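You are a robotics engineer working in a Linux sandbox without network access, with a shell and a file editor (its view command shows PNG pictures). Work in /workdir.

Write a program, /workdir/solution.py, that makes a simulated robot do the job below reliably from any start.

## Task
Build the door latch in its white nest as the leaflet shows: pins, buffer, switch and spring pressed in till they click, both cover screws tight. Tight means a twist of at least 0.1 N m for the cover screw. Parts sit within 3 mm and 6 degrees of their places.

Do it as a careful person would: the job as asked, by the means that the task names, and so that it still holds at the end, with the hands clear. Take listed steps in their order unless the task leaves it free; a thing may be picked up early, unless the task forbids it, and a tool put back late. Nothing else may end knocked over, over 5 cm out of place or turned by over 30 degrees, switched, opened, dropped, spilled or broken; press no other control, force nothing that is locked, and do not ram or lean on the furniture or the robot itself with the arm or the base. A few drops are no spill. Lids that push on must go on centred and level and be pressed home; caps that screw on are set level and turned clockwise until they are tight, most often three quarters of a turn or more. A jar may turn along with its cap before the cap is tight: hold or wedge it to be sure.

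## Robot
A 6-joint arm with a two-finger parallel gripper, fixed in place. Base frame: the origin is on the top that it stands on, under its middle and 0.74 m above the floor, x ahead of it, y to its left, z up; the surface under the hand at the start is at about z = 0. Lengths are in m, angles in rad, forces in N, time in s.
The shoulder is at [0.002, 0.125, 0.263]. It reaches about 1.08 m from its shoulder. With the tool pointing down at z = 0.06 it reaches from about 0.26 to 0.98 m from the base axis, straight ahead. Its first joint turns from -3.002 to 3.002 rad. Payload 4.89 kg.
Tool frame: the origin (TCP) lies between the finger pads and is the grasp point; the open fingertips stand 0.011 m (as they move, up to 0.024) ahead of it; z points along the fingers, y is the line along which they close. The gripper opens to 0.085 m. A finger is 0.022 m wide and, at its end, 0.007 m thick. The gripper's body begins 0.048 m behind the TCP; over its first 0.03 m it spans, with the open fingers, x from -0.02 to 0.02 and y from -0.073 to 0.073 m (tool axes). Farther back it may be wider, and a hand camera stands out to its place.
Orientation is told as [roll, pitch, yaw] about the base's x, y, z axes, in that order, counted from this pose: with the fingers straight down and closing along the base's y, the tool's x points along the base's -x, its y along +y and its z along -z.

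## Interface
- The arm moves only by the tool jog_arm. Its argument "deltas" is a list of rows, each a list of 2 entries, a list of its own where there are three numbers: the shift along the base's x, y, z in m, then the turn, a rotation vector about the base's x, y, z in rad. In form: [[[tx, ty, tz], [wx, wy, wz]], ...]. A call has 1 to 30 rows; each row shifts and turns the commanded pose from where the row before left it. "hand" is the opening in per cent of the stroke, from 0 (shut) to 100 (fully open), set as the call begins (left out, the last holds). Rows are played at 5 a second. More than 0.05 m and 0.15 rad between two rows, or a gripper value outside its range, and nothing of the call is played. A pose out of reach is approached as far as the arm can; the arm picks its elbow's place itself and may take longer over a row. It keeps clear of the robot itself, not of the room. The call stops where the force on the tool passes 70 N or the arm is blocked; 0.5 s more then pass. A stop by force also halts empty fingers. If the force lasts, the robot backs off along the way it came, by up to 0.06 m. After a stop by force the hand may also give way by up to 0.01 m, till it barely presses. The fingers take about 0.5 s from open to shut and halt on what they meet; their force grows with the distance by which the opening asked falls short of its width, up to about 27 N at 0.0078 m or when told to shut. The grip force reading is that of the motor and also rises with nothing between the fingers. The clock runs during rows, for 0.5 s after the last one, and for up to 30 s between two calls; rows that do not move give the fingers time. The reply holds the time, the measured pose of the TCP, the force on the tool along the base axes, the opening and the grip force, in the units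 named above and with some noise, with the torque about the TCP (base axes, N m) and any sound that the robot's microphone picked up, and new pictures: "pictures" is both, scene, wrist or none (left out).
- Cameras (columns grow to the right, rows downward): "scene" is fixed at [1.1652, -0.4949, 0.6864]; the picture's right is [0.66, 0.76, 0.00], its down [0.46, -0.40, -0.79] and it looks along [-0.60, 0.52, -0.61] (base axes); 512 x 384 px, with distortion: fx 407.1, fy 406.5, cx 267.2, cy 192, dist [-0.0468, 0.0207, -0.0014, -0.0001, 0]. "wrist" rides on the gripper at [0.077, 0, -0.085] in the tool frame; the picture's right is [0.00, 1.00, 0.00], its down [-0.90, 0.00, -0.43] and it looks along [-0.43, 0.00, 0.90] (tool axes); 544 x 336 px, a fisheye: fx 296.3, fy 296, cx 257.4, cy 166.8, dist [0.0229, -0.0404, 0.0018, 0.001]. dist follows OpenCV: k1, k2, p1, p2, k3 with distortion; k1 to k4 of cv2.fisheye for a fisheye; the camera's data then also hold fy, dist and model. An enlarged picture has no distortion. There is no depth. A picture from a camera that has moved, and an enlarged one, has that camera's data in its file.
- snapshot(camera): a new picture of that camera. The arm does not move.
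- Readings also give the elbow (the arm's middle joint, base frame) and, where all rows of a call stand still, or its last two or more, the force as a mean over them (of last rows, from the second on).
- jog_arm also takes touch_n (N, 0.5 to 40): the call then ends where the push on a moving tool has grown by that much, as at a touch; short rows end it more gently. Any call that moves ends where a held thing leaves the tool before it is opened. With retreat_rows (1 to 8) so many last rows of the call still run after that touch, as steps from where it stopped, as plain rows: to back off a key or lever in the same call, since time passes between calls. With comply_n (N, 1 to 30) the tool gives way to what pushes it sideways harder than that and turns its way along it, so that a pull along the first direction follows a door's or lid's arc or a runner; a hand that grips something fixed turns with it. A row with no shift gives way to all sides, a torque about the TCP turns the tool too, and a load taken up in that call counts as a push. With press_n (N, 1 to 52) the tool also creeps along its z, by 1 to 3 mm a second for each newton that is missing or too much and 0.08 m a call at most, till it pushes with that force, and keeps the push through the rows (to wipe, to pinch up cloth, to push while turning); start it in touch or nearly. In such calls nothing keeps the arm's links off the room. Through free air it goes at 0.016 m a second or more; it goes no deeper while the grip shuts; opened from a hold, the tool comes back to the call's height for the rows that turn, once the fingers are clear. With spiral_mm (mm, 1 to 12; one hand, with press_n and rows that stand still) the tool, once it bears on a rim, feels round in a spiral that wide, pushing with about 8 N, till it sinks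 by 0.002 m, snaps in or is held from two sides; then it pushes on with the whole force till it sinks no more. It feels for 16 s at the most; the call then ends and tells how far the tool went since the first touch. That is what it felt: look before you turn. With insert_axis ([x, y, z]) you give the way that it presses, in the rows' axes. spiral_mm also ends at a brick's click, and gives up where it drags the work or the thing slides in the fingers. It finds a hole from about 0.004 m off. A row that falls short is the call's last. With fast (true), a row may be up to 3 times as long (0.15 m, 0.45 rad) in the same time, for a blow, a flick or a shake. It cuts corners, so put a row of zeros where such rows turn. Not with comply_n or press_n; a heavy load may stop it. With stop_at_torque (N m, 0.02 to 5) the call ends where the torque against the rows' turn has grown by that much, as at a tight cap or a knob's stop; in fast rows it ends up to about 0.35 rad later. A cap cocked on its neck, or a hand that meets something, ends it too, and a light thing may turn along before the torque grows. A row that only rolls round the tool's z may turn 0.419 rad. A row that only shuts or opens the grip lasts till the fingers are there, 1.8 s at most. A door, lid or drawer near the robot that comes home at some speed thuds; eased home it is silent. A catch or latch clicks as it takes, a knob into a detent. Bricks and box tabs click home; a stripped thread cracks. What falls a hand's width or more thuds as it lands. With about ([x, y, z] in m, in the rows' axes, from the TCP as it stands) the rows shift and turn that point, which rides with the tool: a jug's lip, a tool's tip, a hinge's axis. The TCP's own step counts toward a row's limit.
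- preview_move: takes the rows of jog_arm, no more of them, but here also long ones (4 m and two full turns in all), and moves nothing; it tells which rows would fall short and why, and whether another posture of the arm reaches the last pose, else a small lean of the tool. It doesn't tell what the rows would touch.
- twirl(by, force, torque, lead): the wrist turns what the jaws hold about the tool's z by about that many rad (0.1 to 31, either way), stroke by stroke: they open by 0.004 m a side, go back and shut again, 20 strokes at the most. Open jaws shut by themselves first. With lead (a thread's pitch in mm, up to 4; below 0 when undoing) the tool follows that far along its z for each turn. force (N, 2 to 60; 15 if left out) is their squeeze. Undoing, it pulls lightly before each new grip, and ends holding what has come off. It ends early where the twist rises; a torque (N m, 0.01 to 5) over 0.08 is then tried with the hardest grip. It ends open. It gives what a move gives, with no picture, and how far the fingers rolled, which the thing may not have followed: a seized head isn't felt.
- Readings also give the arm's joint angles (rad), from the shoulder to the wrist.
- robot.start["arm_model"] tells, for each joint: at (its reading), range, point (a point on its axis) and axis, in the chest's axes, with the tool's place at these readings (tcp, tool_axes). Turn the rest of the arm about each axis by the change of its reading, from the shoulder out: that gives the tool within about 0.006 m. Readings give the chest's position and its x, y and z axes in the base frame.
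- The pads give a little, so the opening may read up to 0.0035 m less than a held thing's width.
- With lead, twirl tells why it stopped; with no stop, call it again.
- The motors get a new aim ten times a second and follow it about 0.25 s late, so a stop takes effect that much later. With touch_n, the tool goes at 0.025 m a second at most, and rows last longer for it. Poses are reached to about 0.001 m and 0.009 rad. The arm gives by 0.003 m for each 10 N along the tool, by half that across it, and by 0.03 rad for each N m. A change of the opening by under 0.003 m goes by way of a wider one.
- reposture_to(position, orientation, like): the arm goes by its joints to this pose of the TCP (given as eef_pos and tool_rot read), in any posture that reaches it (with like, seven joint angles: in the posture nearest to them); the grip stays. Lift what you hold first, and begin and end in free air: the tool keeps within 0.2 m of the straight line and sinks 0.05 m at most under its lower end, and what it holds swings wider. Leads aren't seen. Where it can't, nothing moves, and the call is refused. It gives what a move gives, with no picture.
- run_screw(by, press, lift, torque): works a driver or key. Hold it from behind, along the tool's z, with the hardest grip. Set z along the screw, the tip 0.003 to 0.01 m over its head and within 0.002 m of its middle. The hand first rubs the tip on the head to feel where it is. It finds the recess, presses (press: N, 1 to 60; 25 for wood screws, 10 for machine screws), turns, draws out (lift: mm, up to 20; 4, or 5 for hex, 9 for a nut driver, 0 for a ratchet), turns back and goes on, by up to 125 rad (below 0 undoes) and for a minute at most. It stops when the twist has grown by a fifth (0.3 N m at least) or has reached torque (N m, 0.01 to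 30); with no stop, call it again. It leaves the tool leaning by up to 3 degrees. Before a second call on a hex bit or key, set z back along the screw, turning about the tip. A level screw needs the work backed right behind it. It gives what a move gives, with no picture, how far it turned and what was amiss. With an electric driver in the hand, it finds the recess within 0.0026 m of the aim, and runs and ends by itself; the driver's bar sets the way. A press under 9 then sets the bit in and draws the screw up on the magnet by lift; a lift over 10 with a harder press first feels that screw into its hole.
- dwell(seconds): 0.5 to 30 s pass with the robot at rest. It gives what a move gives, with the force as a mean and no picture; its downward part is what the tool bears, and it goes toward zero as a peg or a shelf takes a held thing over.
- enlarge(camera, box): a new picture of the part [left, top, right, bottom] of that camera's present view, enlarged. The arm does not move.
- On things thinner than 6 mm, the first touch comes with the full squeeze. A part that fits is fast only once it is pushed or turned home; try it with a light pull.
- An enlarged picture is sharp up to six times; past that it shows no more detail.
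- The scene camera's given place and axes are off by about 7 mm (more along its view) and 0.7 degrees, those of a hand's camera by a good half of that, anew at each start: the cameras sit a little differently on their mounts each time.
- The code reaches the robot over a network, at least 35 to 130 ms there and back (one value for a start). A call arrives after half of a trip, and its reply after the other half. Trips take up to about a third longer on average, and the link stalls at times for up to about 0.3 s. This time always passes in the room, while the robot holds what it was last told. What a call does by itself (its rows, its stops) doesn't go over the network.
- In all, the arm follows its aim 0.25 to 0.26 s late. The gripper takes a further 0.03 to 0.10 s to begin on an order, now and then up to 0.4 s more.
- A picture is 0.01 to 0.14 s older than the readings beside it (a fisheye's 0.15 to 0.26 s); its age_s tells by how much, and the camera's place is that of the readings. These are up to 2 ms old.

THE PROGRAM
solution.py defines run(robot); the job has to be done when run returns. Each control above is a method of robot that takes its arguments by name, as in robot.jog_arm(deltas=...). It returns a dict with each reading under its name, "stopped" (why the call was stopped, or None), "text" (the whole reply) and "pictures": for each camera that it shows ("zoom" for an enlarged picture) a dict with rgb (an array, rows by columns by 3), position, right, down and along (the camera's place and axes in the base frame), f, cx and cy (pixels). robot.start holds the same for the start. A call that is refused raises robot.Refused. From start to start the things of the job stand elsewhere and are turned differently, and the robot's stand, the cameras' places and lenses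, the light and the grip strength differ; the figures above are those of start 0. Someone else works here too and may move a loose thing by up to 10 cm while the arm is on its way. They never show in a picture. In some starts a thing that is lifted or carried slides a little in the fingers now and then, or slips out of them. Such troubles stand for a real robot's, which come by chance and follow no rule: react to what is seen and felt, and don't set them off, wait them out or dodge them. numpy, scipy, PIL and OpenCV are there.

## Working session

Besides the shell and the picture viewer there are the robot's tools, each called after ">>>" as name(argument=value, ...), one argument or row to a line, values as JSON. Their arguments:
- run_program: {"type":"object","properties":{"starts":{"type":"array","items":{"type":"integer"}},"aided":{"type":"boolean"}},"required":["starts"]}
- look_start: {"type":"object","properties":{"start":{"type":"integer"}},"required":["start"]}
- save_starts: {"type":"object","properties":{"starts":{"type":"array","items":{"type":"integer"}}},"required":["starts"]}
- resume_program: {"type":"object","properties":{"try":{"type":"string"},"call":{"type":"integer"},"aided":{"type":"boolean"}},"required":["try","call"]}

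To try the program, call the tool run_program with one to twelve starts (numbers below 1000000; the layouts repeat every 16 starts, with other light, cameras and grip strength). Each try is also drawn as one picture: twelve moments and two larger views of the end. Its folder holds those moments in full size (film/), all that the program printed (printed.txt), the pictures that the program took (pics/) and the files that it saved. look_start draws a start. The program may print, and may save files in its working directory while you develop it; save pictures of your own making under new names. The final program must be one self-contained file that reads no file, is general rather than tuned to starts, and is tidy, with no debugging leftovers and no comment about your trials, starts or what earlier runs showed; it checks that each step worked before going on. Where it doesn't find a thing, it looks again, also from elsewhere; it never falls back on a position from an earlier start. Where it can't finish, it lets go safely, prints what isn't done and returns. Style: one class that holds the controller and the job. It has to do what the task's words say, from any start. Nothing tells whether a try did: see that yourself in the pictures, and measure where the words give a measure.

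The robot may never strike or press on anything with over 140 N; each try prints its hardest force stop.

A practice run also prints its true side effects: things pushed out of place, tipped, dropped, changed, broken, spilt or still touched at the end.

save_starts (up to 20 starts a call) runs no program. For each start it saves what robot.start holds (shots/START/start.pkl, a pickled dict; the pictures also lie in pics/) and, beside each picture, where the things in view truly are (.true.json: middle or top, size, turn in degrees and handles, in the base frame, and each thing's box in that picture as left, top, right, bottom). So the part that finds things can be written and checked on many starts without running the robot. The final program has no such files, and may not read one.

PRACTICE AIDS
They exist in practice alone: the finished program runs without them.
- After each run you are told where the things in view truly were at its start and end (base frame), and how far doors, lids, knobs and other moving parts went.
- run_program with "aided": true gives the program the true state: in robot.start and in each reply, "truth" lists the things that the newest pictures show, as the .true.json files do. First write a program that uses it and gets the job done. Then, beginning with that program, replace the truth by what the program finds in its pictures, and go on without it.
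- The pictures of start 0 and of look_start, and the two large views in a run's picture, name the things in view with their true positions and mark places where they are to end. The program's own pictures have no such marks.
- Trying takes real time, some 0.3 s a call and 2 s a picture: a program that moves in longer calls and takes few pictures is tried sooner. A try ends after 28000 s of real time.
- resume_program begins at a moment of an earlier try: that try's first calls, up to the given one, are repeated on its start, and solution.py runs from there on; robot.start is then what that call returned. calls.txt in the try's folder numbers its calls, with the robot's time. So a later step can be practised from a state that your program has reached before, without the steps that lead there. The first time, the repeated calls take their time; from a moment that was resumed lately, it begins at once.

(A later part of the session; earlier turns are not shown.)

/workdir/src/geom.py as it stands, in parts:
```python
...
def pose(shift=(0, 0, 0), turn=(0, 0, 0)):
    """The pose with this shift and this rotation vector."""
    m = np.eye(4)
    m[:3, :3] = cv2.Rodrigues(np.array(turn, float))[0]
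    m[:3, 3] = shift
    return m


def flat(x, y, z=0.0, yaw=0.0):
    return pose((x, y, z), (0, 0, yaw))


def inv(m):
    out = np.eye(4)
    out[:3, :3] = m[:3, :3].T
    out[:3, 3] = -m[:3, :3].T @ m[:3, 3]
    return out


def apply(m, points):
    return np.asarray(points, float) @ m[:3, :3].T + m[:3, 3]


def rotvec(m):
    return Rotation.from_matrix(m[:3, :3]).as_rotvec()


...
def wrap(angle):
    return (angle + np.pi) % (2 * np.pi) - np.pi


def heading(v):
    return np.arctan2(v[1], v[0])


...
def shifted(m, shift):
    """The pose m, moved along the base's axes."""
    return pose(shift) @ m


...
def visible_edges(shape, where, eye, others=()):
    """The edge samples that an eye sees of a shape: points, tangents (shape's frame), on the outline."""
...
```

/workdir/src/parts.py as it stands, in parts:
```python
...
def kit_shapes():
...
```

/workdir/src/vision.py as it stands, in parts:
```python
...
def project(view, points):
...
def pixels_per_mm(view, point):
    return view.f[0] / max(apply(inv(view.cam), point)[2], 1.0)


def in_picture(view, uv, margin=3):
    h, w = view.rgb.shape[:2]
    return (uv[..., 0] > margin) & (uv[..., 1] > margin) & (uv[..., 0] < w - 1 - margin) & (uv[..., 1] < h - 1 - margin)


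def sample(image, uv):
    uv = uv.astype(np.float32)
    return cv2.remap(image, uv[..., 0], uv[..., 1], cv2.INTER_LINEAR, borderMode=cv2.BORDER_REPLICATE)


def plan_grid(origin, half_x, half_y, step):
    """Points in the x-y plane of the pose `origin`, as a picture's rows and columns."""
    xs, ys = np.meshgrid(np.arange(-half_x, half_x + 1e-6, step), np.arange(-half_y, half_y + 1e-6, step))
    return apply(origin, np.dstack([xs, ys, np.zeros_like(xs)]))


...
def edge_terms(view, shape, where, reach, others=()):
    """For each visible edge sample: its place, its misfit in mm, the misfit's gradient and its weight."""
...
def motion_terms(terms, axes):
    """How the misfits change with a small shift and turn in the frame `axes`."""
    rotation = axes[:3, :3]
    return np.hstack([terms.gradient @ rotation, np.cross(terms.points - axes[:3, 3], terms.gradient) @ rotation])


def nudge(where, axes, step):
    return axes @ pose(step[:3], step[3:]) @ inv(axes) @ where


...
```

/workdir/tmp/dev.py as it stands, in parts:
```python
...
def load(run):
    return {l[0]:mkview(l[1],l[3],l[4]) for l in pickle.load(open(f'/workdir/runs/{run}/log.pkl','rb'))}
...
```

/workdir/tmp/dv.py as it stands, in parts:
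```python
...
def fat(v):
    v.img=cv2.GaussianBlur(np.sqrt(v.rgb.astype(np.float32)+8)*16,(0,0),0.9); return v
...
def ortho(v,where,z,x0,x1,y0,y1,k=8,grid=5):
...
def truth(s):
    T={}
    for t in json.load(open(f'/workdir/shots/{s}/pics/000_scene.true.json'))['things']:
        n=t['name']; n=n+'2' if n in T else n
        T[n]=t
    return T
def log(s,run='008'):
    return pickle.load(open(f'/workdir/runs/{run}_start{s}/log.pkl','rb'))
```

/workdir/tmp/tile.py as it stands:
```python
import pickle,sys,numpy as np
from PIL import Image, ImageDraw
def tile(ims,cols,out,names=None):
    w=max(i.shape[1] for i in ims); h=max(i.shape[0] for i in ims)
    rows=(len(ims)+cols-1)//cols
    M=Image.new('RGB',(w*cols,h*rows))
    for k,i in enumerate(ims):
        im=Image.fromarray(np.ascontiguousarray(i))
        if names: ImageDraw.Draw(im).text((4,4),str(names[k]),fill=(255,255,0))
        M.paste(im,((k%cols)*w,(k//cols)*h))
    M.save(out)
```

View /workdir/tmp/a.png

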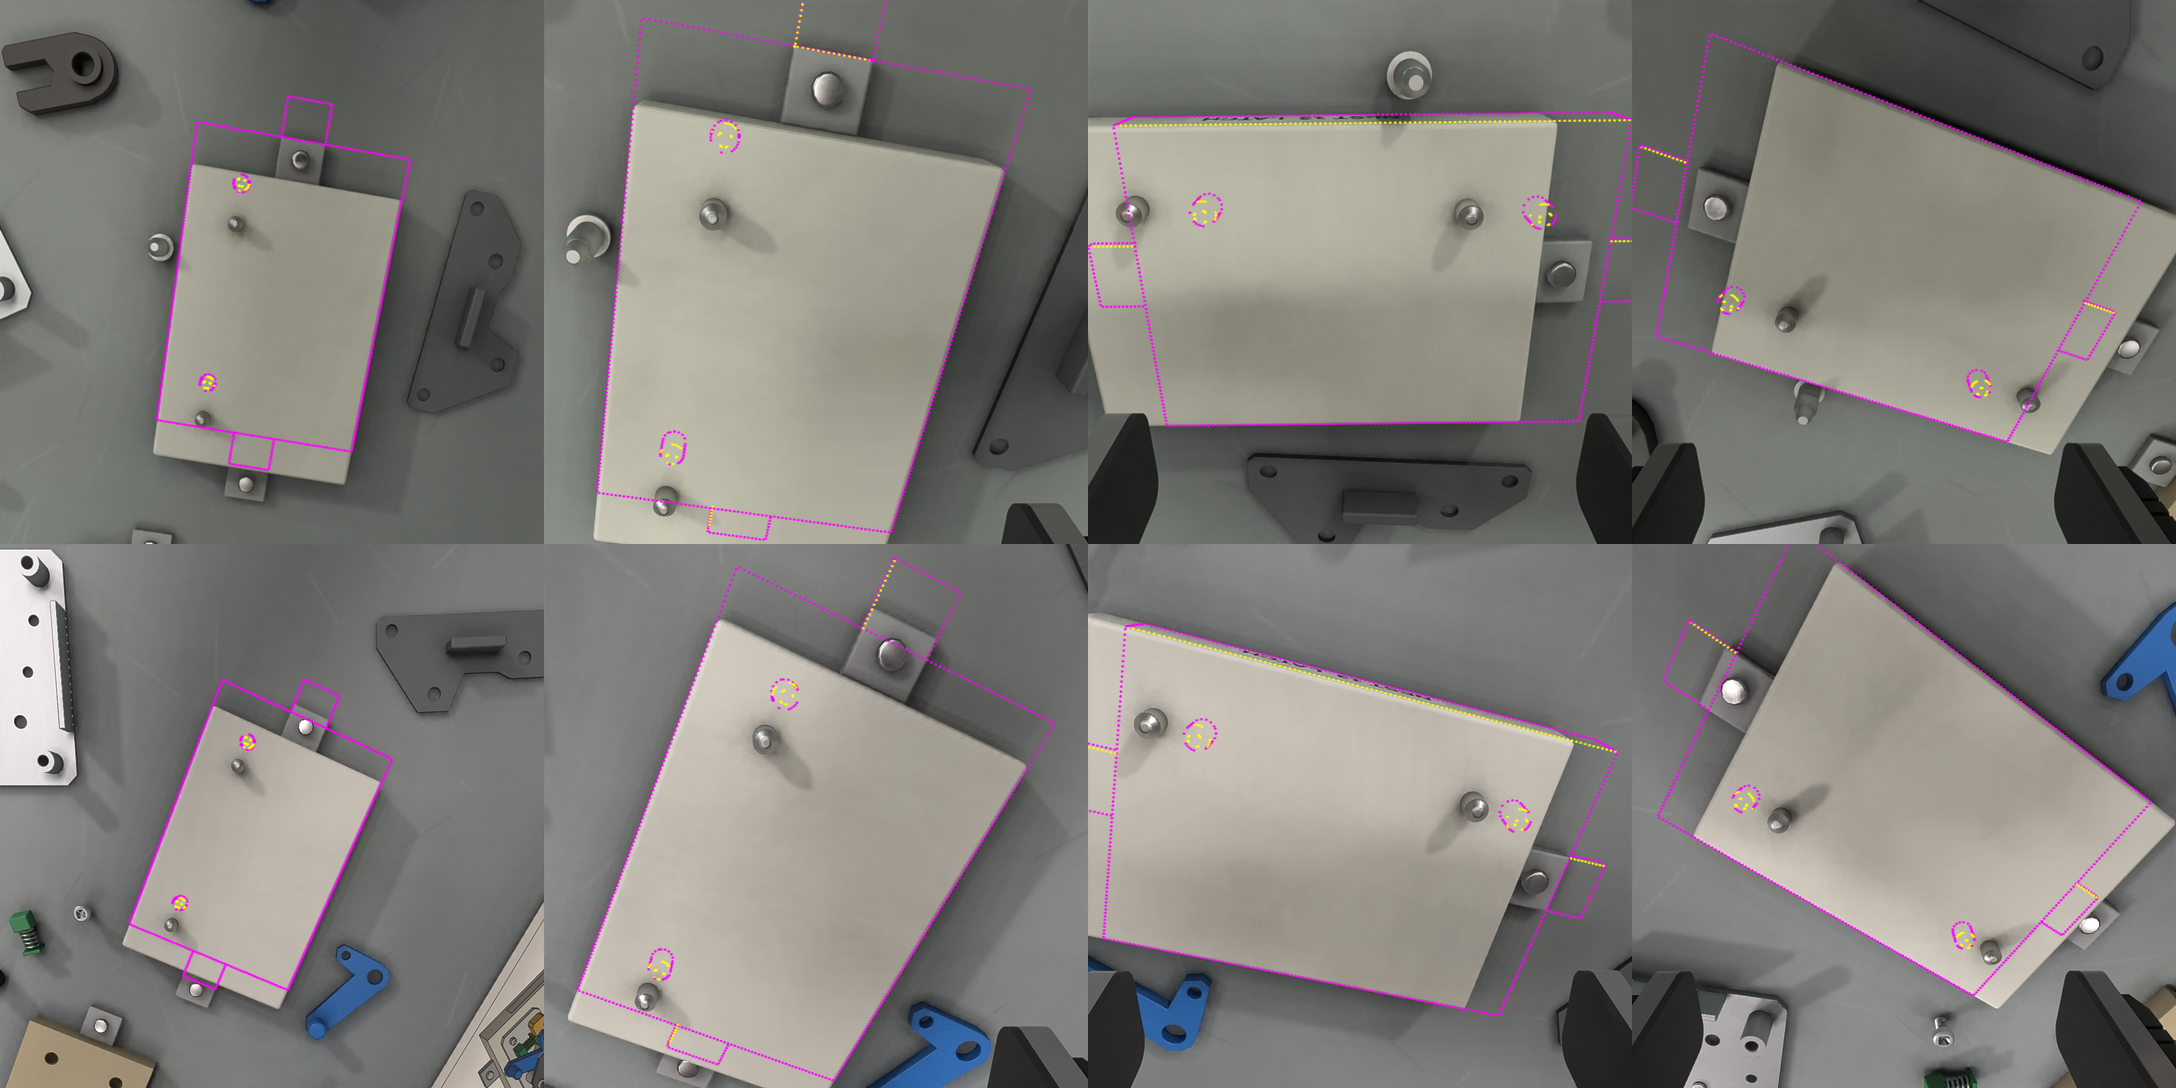

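```bash
cd /workdir && python3 - <<'EOF'
import re
s=open('src/vision.py').read()
s+='''

def fit_with_camera(shape, where, views, mount, given, slack, reaches):
    """Fits a shape and the hand camera's mount together; gives both and the share of edges that agree."""
    anchor = where
    stiffness = 1 / np.square(np.r_[slack, 6, 6, 6, 0.012, 0.012, 0.012])
    for reach in reaches:
        frame, off = pose(apply(where, shape.middle)), inv(given) @ mount
        away = np.r_[frame[:3, 3] - apply(anchor, shape.middle), rotvec(where @ inv(anchor)), off[:3, 3], rotvec(off)]
        normal, rhs, agrees = np.diag(stiffness), -stiffness * away, [0.0]
        for view in views:
            view.cam = view.tool @ mount
            terms = edge_terms(view, shape, where, reach)
            if terms:
                jacobian = np.hstack([motion_terms(terms, frame), -motion_terms(terms, view.cam)])
                normal += jacobian.T @ (jacobian * terms.weight[:, None])
                rhs += jacobian.T @ (terms.weight * terms.misfit)
                agrees += list(terms.agrees)
        step = np.linalg.solve(normal, rhs)
        where, mount = nudge(where, frame, step[:6]), mount @ pose(step[6:9], step[9:])
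    for view in views:
        view.cam = view.tool @ mount
    return where, mount, float(np.mean(agrees))


def edge_field(view, grid):
    """How clear an edge is at each point of a grid, times the cosine and sine of twice its direction."""
    uv = project(view, grid)
    scale = pixels_per_mm(view, grid.mean((0, 1))) * np.linalg.norm(grid[0, 1] - grid[0, 0])
    plan = sample(cv2.GaussianBlur(view.img, (0, 0), 0.4 * scale), uv)
    gx, gy = cv2.Sobel(plan, cv2.CV_32F, 1, 0) / 8, cv2.Sobel(plan, cv2.CV_32F, 0, 1) / 8
    xx, yy, xy = (gx * gx).sum(2), (gy * gy).sum(2), (gx * gy).sum(2)
    strength = np.sqrt(xx + yy)
    ridge = np.clip(2.5 * (strength / (cv2.GaussianBlur(strength, (0, 0), 2.5) + 0.5) - 0.8), 0, 1)
    clear = np.clip((strength - 0.8) / 4, 0, 1) * ridge * in_picture(view, uv) / (xx + yy + 1e-6)
    return cv2.GaussianBlur(np.dstack([clear * (xx - yy), clear * 2 * xy]).astype(np.float32), (0, 0), 0.8)


def match(shape, poses, views, centre, span, step, level=None):
    """Slides a shape in each of its poses over the table, up to `span` from the centre.

    Gives the best place of each pose with its score, best first.  With a level, only the edges at that
    height count, which look the same from everywhere."""
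    poses = [shifted(p, (np.asarray(centre) - apply(p, shape.middle)) * (1, 1, 0)) for p in poses]
    height = apply(poses[0], shape.middle)[2] if level is None else level
    reach, size = int(span / step), int(shape.radius * (1.5 if level is None else 1.05) / step) + 2
    grid = plan_grid(flat(centre[0], centre[1], height), (reach + size) * step, (reach + size) * step, step)
    fields = [edge_field(view, grid) for view in views]
    found = []
    for where in poses:
        score = np.zeros((2 * reach + 1, 2 * reach + 1), np.float32)
        for view, field in zip(views, fields):
            eye = view.cam[:3, 3]
            if level is None:
                points, tangents, outline = visible_edges(shape, where, eye)
            else:
                chosen = shape.sharp & (np.abs(apply(where, shape.points)[:, 2] - level) < 0.5)
                points, tangents, outline = shape.points[chosen], shape.tangents[chosen], chosen[chosen]
            ends = apply(where, np.array([points, points + 0.3 * tangents]))
            ends = (eye + (ends - eye) * (height - eye[2]) / (ends[..., 2:] - eye[2]))[..., :2]
            run = ends[1] - ends[0]
            weight = np.where(outline, 1, 0.5) * np.linalg.norm(run, axis=1)
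            twice = 2 * np.arctan2(run[:, 1], run[:, 0])
            cells = np.clip(np.round((ends[0] - centre[:2]) / step).astype(int) + size, 0, 2 * size)
            template = np.zeros((2 * size + 1, 2 * size + 1, 2), np.float32)
            np.add.at(template, (cells[:, 1], cells[:, 0]),
                      -np.column_stack([np.cos(twice), np.sin(twice)]) * (weight / weight.sum())[:, None])
            score += cv2.matchTemplate(field, template, cv2.TM_CCORR) / len(views)
        i, j = np.unravel_index(score.argmax(), score.shape)
        found.append((float(score[i, j]), shifted(where, ((j - reach) * step, (i - reach) * step, 0))))
    return sorted(found, key=lambda item: -item[0])


def spun(rest, count):
    """A resting pose turned to `count` headings."""
    return [flat(0, 0, 0, yaw) @ rest for yaw in np.arange(count) * 2 * np.pi / count]
'''
open('src/vision.py','w').write(s)
EOF
cat > tmp/cal2.py <<'EOF'
import sys,time; sys.path.insert(0,'tmp')
from dv import *
S=kit_shapes(); out={}
for s in (0,1,2,3,4,5,6,8,9,10,13,14):
    L=log(s); V=[fat(v) for v in [L['first']]+L['cal']]
    t=time.time()
    c=L['nest'][:3,3]
    f=match(S['nest'],spun(np.eye(4),120),V[:1],c,50,1.5)
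    t1=time.time()-t
    N=f[0][1]; other=[a for a,p in f if abs(wrap(heading(p[:3,0])-heading(N[:3,0])))>0.5][0]
    res=[fit_with_camera(S['nest'],N@flat(0,0,0,a),V,L['mount'],L['mount'],(30,30,0.2,1e-5,1e-5,0.3),(10,8,6,4,3,2,1.5,1.5,1,1)) for a in (0,np.pi)]
    k=int(res[1][2]>res[0][2]); N,M,ag=res[k]
    print(s,k,round(f[0][0],2),round(other,2),N[:3,3],np.degrees(heading(N[:3,0])).round(1),'X',M[:3,3]-L['mount'][:3,3],np.degrees(rotvec(M@inv(L['mount']))),round(ag,2),round(res[1-k][2],2),round(t1,1),round(time.time()-t,1))
    out[s]=(N,M)
pickle.dump(out,open('tmp/cal1.pkl','wb'))
EOF
python3 tmp/cal2.py
```

```text
0 0 0.63 0.61 [600.16 119.85   0.  ] 0.0 X [ 2.77 -4.28 -4.29] [-0.55 -0.08 -0.47] 0.89 0.8 0.7 0.9
1 0 0.7 0.66 [449.8  170.01   0.03] 0.5 X [ 2.28  2.36 -0.26] [-0.06 -0.02 -1.13] 0.92 0.81 0.7 0.9
2 0 0.68 0.66 [499.89 219.89   0.02] 0.1 X [ 0.64 -4.79  5.33] [ 0.14 -0.4  -0.17] 0.91 0.82 0.7 1.0
3 1 0.65 0.62 [500.11 270.13   0.02] 179.9 X [ 0.8   5.59 -2.42] [-0.37 -0.49 -0.15] 0.8 0.72 0.7 1.0
4 0 0.47 0.46 [599.79  70.09   0.01] 0.4 X [-7.5   4.84 10.06] [ 0.47 -0.14 -0.13] 0.91 0.79 0.7 1.0
5 0 0.67 0.64 [ 438.42 -268.59    0.  ] -45.3 X [ 0.9  -0.72 -0.01] [ 0.02 -0.11  0.2 ] 0.9 0.79 0.7 0.9
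6 0 0.72 0.69 [549.83 220.08   0.04] -0.1 X [-3.81 -3.68  2.99] [-0.14  0.18  0.04] 0.89 0.8 0.6 0.9
8 0 0.44 0.41 [ 228.98 -599.65    0.02] 89.5 X [  2.63  -1.93 -10.47] [-0.09  0.02  0.43] 0.89 0.78 0.6 0.9
9 0 0.73 0.7 [499.9  270.05   0.02] 0.6 X [-1.78 -0.88  3.24] [-0.08 -0.15 -0.3 ] 0.91 0.82 0.6 0.9
10 0 0.71 0.68 [197.78 579.73   0.03] 44.9 X [-2.76 -0.39  0.78] [ 0.21 -0.11  0.7 ] 0.91 0.81 0.6 0.9
13 0 0.74 0.7 [549.7  270.01   0.01] 0.5 X [2.43 1.03 1.  ] [-0.14 -0.36 -0.45] 0.92 0.82 0.6 0.9
14 0 0.68 0.66 [599.84 220.21   0.03] 0.5 X [-2.84 -2.03  4.39] [-0.23  0.22 -0.62] 0.91 0.82 0.6 0.9
```

```bash
cd /workdir && sed -i 's/(10,8,6,4,3,2,1.5,1.5,1,1)/(15,12,10,8,6,4,3,2,1.5,1.5,1,1)/' tmp/cal2.py && python3 tmp/cal2.py | cut -c1-60 && cat >> tmp/dv.py <<'EOF'
def survey(s):
    L=log(s); N,M=pickle.load(open('/workdir/tmp/cal1.pkl','rb'))[s]
    V=[fat(v) for v in L['survey']+[L['first']]]
    for v in V: v.cam=v.tool@M
    return L,N,M,V
def mosaic(V,N,z,x0,x1,y0,y1,k):
    xs,ys=np.meshgrid(np.arange(x0,x1,1/k),np.arange(y1,y0,-1/k)); G=apply(N,np.dstack([xs,ys,np.full_like(xs,z)]))
    best=np.full(xs.shape,1e9); out=np.zeros(xs.shape+(3,),np.uint8)
    for v in V:
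        uv=project(v,G); d=np.abs(uv-272).max(2); m=(d<best)&in_picture(v,uv); best[m]=d[m]; out[m]=sample(v.rgb,uv)[m]
    return out
EOF
python3 - <<'EOF'
import sys; sys.path.insert(0,'tmp')
from dv import *
ims=[]
for s in (1,2,3,4,5,6):
    L,N,M,V=survey(s); ims.append(mosaic(V,N,5,-520,520,-320,320,0.95))
tile(ims,2,'tmp/a.png',(1,2,3,4,5,6))
EOF
```

```text
0 0 0.63 0.61 [600.16 119.85   0.  ] 0.0 X [ 2.77 -4.28 -4.2
1 0 0.7 0.66 [449.8  170.01   0.03] 0.5 X [ 2.28  2.36 -0.26
2 0 0.68 0.66 [499.89 219.89   0.02] 0.1 X [ 0.64 -4.79  5.3
3 0 0.65 0.62 [500.11 270.13   0.02] -0.0 X [ 0.76  5.6  -2.
4 0 0.47 0.46 [599.79  70.09   0.01] 0.4 X [-7.5   4.84 10.0
5 0 0.67 0.64 [ 438.42 -268.59    0.  ] -45.3 X [ 0.9  -0.72
6 0 0.72 0.69 [549.83 220.08   0.04] -0.1 X [-3.81 -3.68  2.
8 0 0.44 0.41 [ 228.98 -599.65    0.02] 89.5 X [  2.63  -1.9
9 0 0.73 0.7 [499.9  270.05   0.02] 0.6 X [-1.78 -0.88  3.24
10 0 0.71 0.68 [197.78 579.73   0.03] 44.9 X [-2.76 -0.39  0
13 0 0.74 0.7 [549.7  270.01   0.01] 0.5 X [2.43 1.03 1.  ] 
14 0 0.68 0.66 [599.84 220.21   0.03] 0.5 X [-2.84 -2.03  4.
```

View /workdir/tmp/a.png

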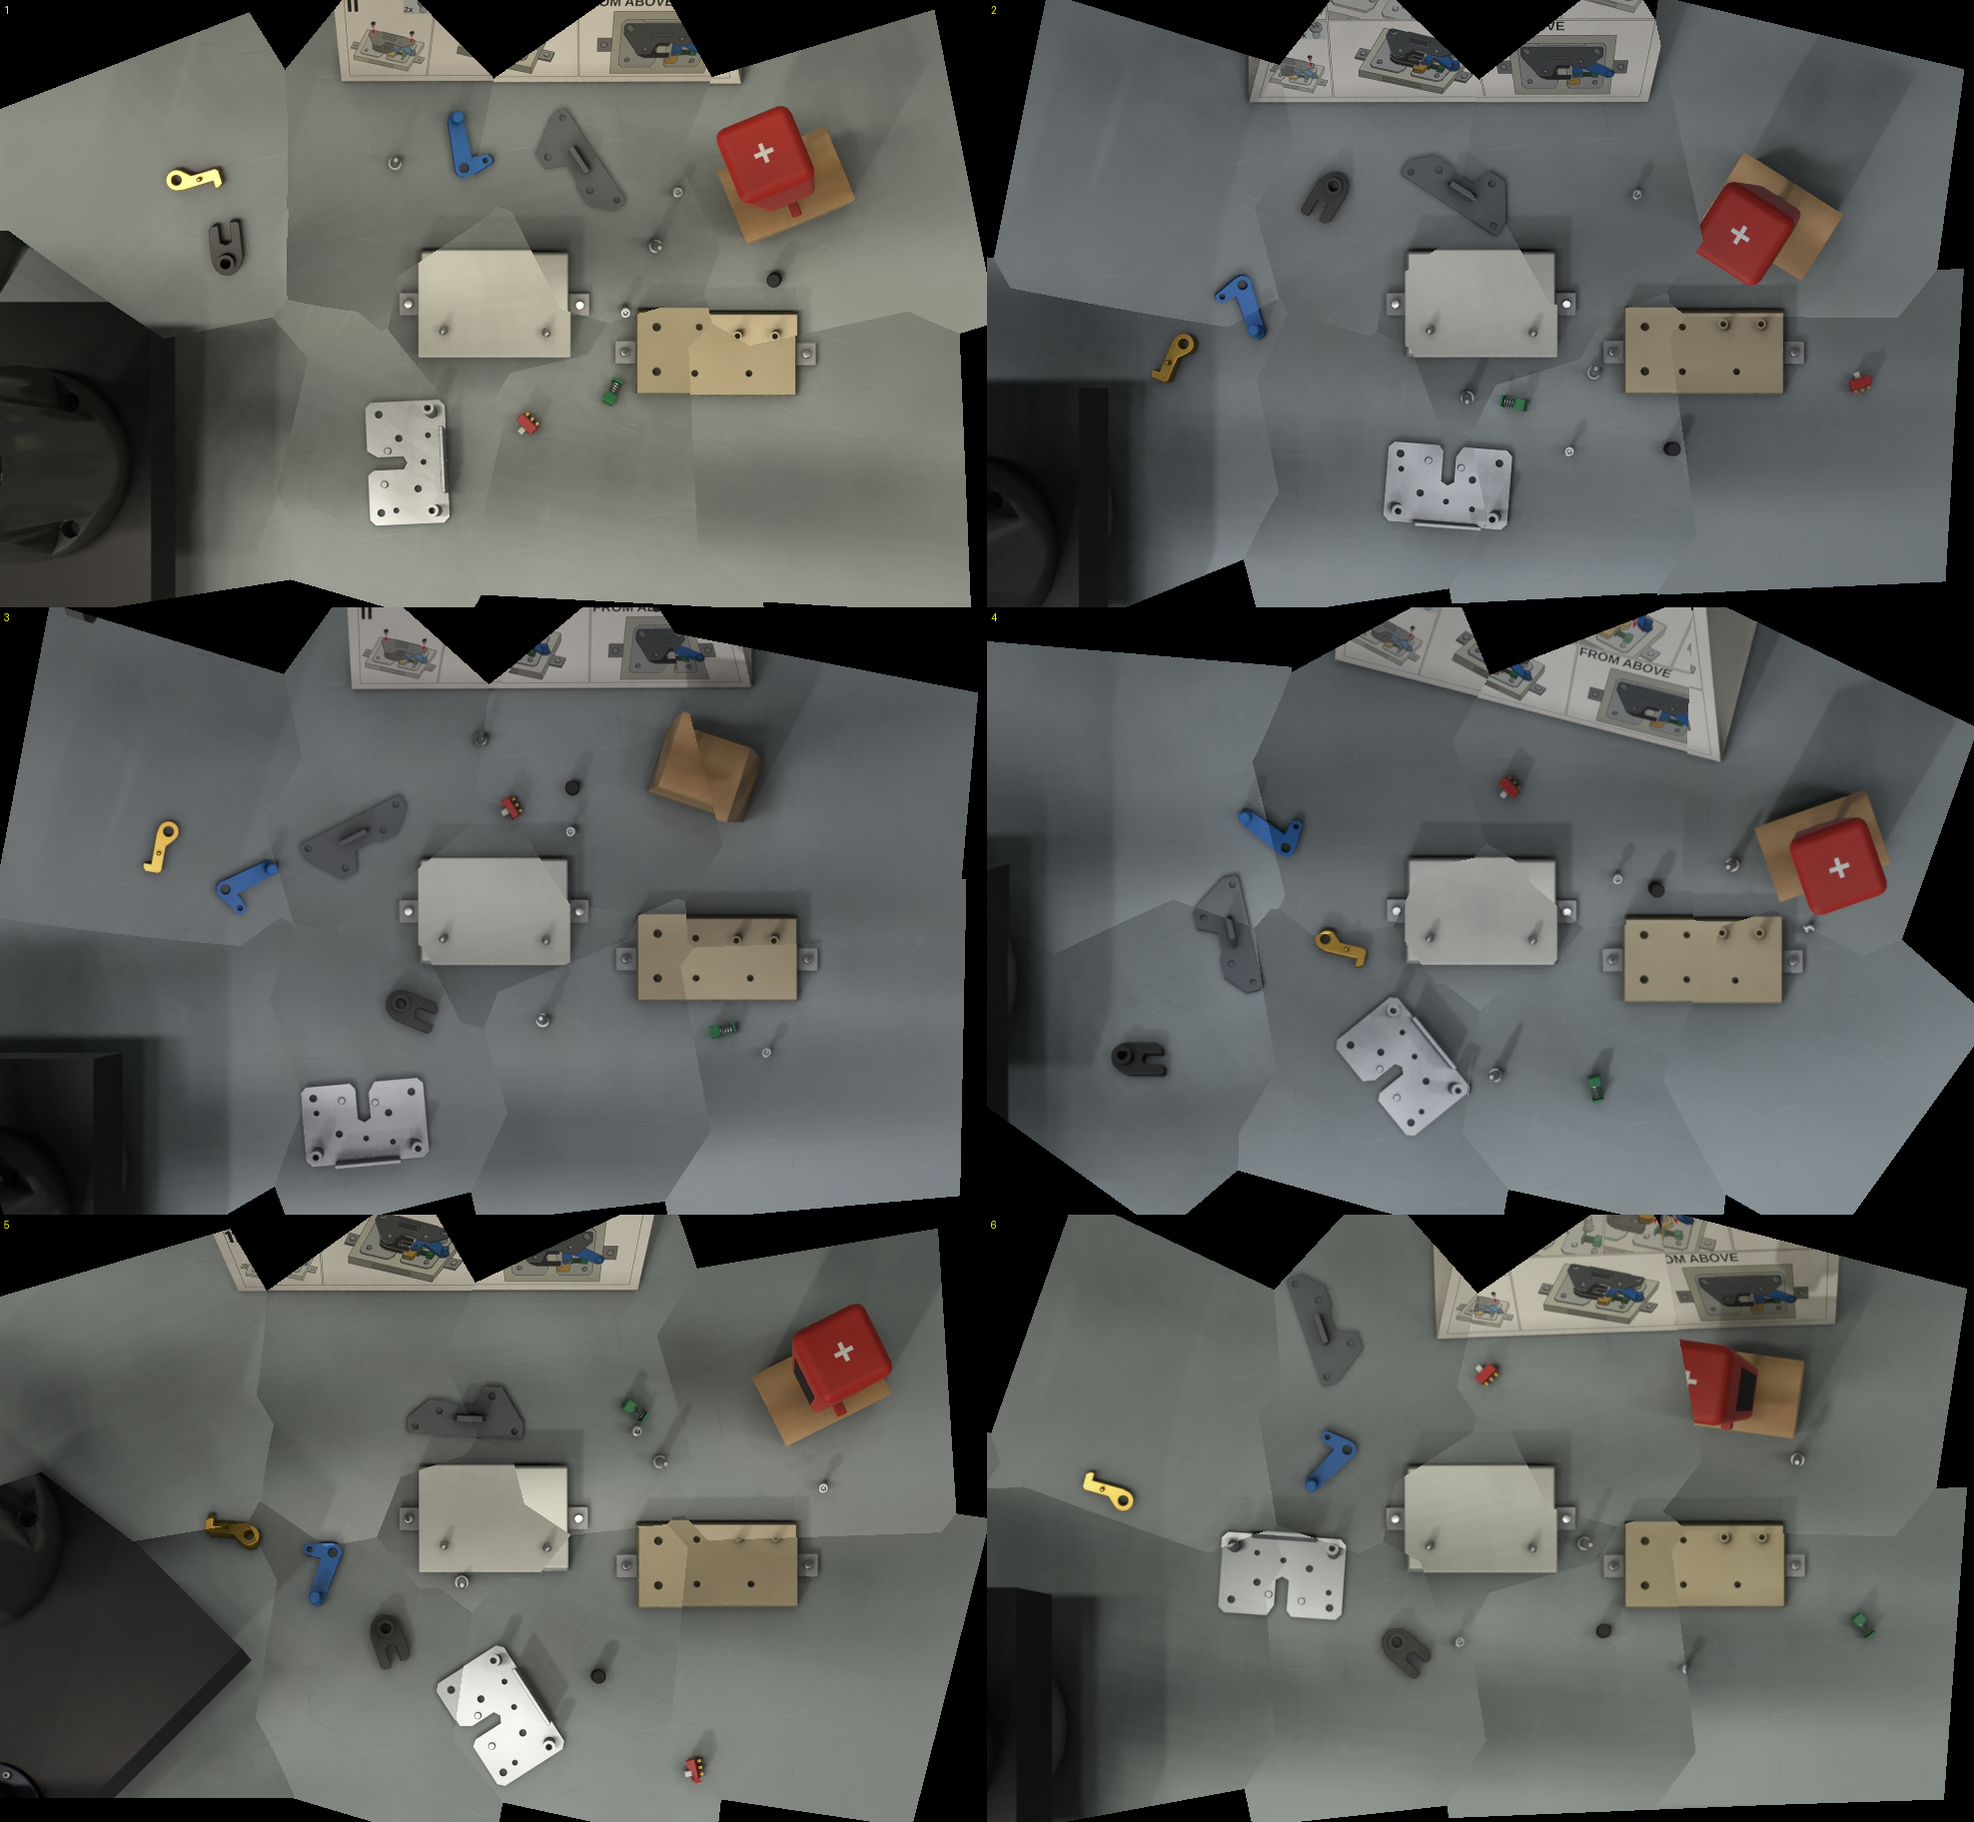

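```bash
cd /workdir && python3 - <<'EOF'
import sys; sys.path.insert(0,'tmp')
from dv import *
ims=[]
L,N,M,V=survey(2)
for z in (12,):
  for k in (2,3,4,5):
    ims.append(ortho(V[k],N,z,110,350,-120,10,4,5))
tile(ims,2,'tmp/a.png')
for s in (0,1,2,3,4,5,6,8,9,10,13,14):
    T=truth(s); L,N,M,V=survey(s)
    print(s,[(k,apply(inv(N),np.array(t.get('centre',[0,0,0]))*1000).round(0),t.get('size'),t.get('yaw')) for k,t in T.items() if k.split()[0] not in ('latch','pivot','cover','rubber','micro','pawl','release')])
EOF
```

```text
0 [('leaflet', array([ 40., 325., 133.]), [0.42, 0.193, 0.265], -5.0)]
1 []
2 [('electric cross screwdriver', array([313.,  96., 159.]), [0.042, 0.042, 0.134], -32.0), ('leaflet', array([-33., 309., 133.]), [0.42, 0.193, 0.265], 0.0), ('way bar (green end pushed in: it drives in; red: o', array([311.,  92., 108.]), None, None), ('electric cross screwdriver shaft', array([314.,  96.,  55.]), None, None)]
3 [('leaflet', array([ 60., 331., 133.]), [0.42, 0.193, 0.265], 0.0)]
4 [('leaflet', array([ 75., 305., 133.]), [0.42, 0.193, 0.265], -14.0), ('electric cross screwdriver', array([358.,  72., 159.]), [0.042, 0.042, 0.134], 19.0)]
5 [('electric cross screwdriver', array([341., 132., 159.]), [0.042, 0.042, 0.134], -18.0), ('way bar (green end pushed in: it drives in; red: o', array([343., 128., 108.]), None, None), ('leaflet', array([-60., 337., 133.]), [0.42, 0.193, 0.265], -45.0), ('electric cross screwdriver shaft', array([341., 133.,  55.]), None, None)]
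6 []
8 [('electric cross screwdriver', array([280., 152., 159.]), [0.042, 0.042, 0.134], 68.0), ('way bar (green end pushed in: it drives in; red: o', array([278., 148., 109.]), None, None), ('electric cross screwdriver shaft', array([280., 153.,  55.]), None, None)]
9 [('electric cross screwdriver', array([241., 115., 159.]), [0.042, 0.042, 0.134], -8.0), ('way bar (green end pushed in: it drives in; red: o', array([241., 110., 108.]), None, None), ('electric cross screwdriver shaft', array([241., 116.,  55.]), None, None), ('tool block', array([242., 116.,  35.]), [0.105, 0.07, 0.07], -8.0)]
10 [('leaflet', array([ 12., 334., 133.]), [0.42, 0.193, 0.265], 41.0)]
13 []
14 []
```

View /workdir/tmp/a.png

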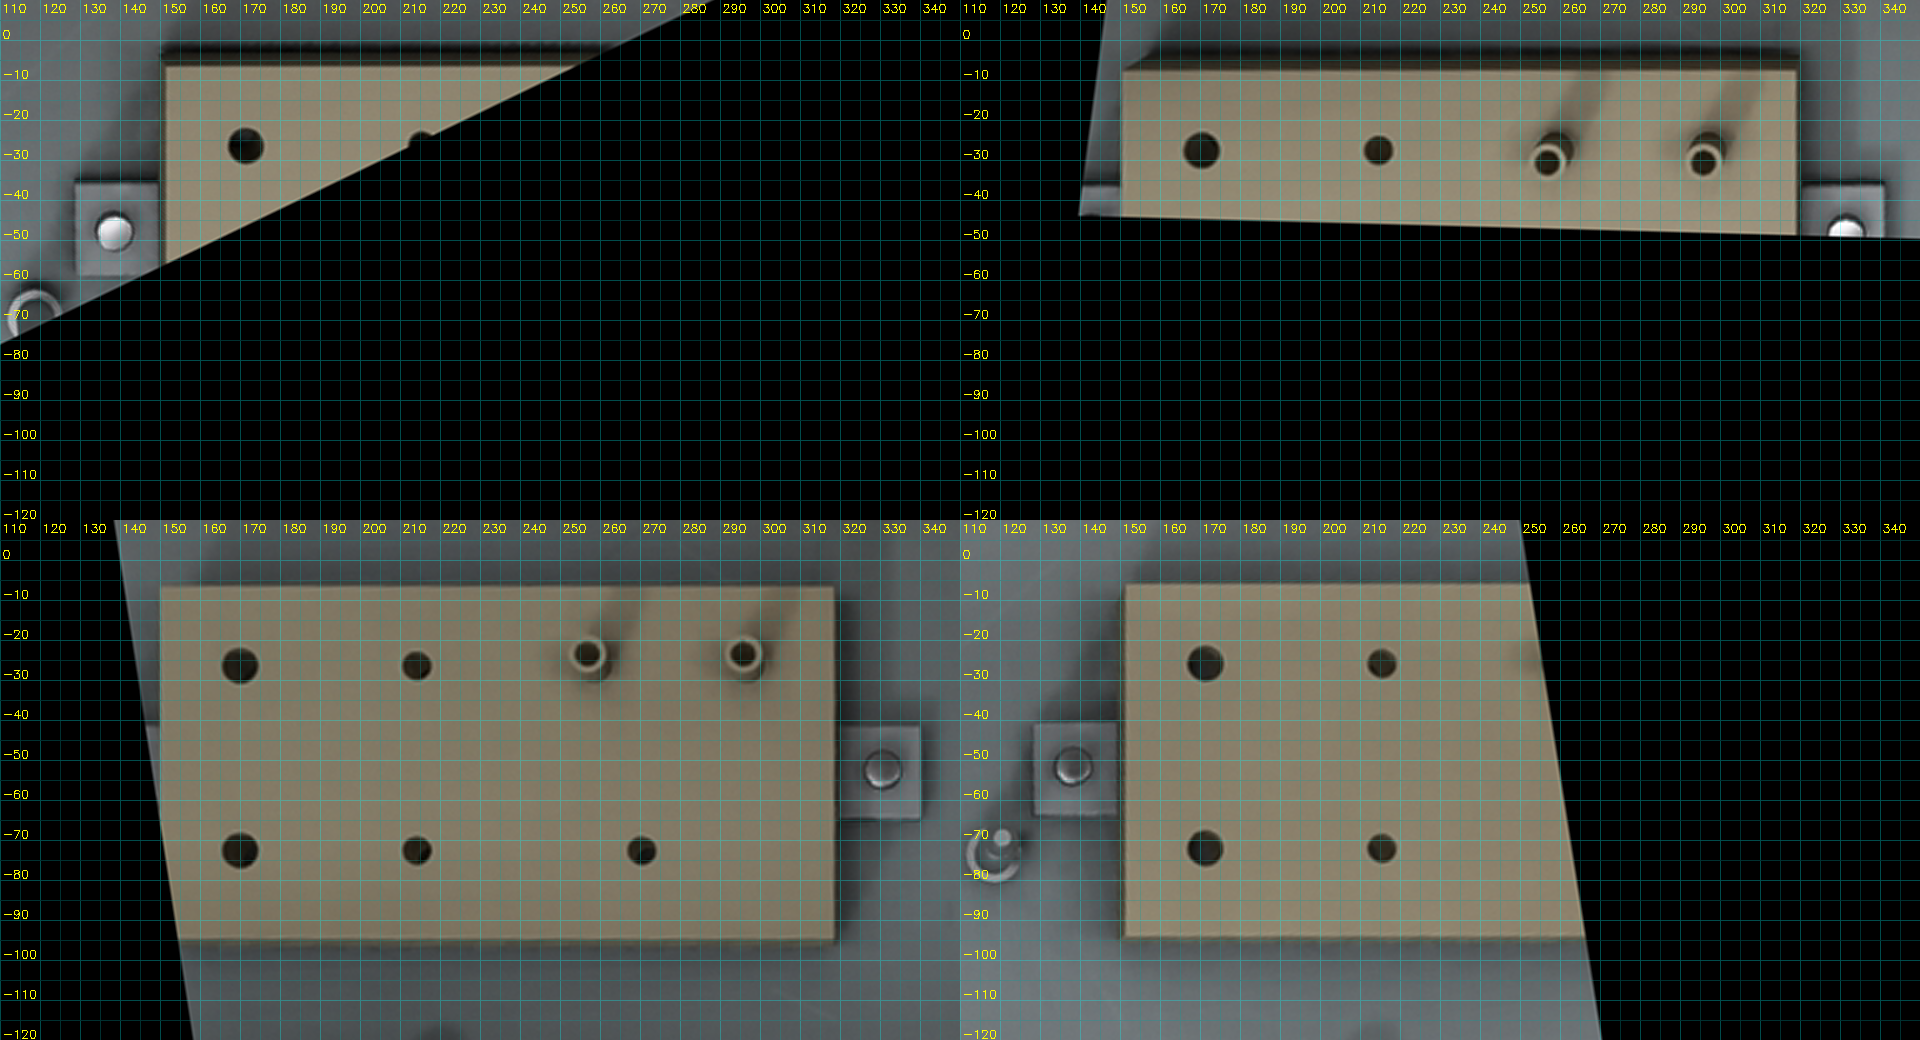

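View /workdir/shots/6/pics/000_scene.png

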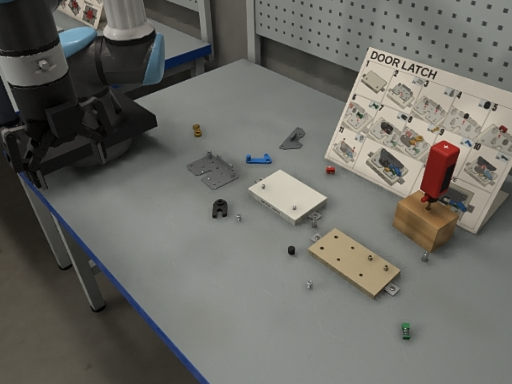

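```bash
cd /workdir && python3 - <<'EOF'
import sys; sys.path.insert(0,'tmp')
from dv import *
ss=(0,1,2,3,4,5,6,8,9,10,13,14)
tile([log(s)['wide']['rgb'] for s in ss],3,'tmp/a.png',ss)
ss=[s for s in range(16) if s!=11]
tile([pickle.load(open(f'shots/{s}/start.pkl','rb'))['pictures']['scene']['rgb'] for s in ss],4,'tmp/b.png',ss)
EOF
```

```text
(no output)
```

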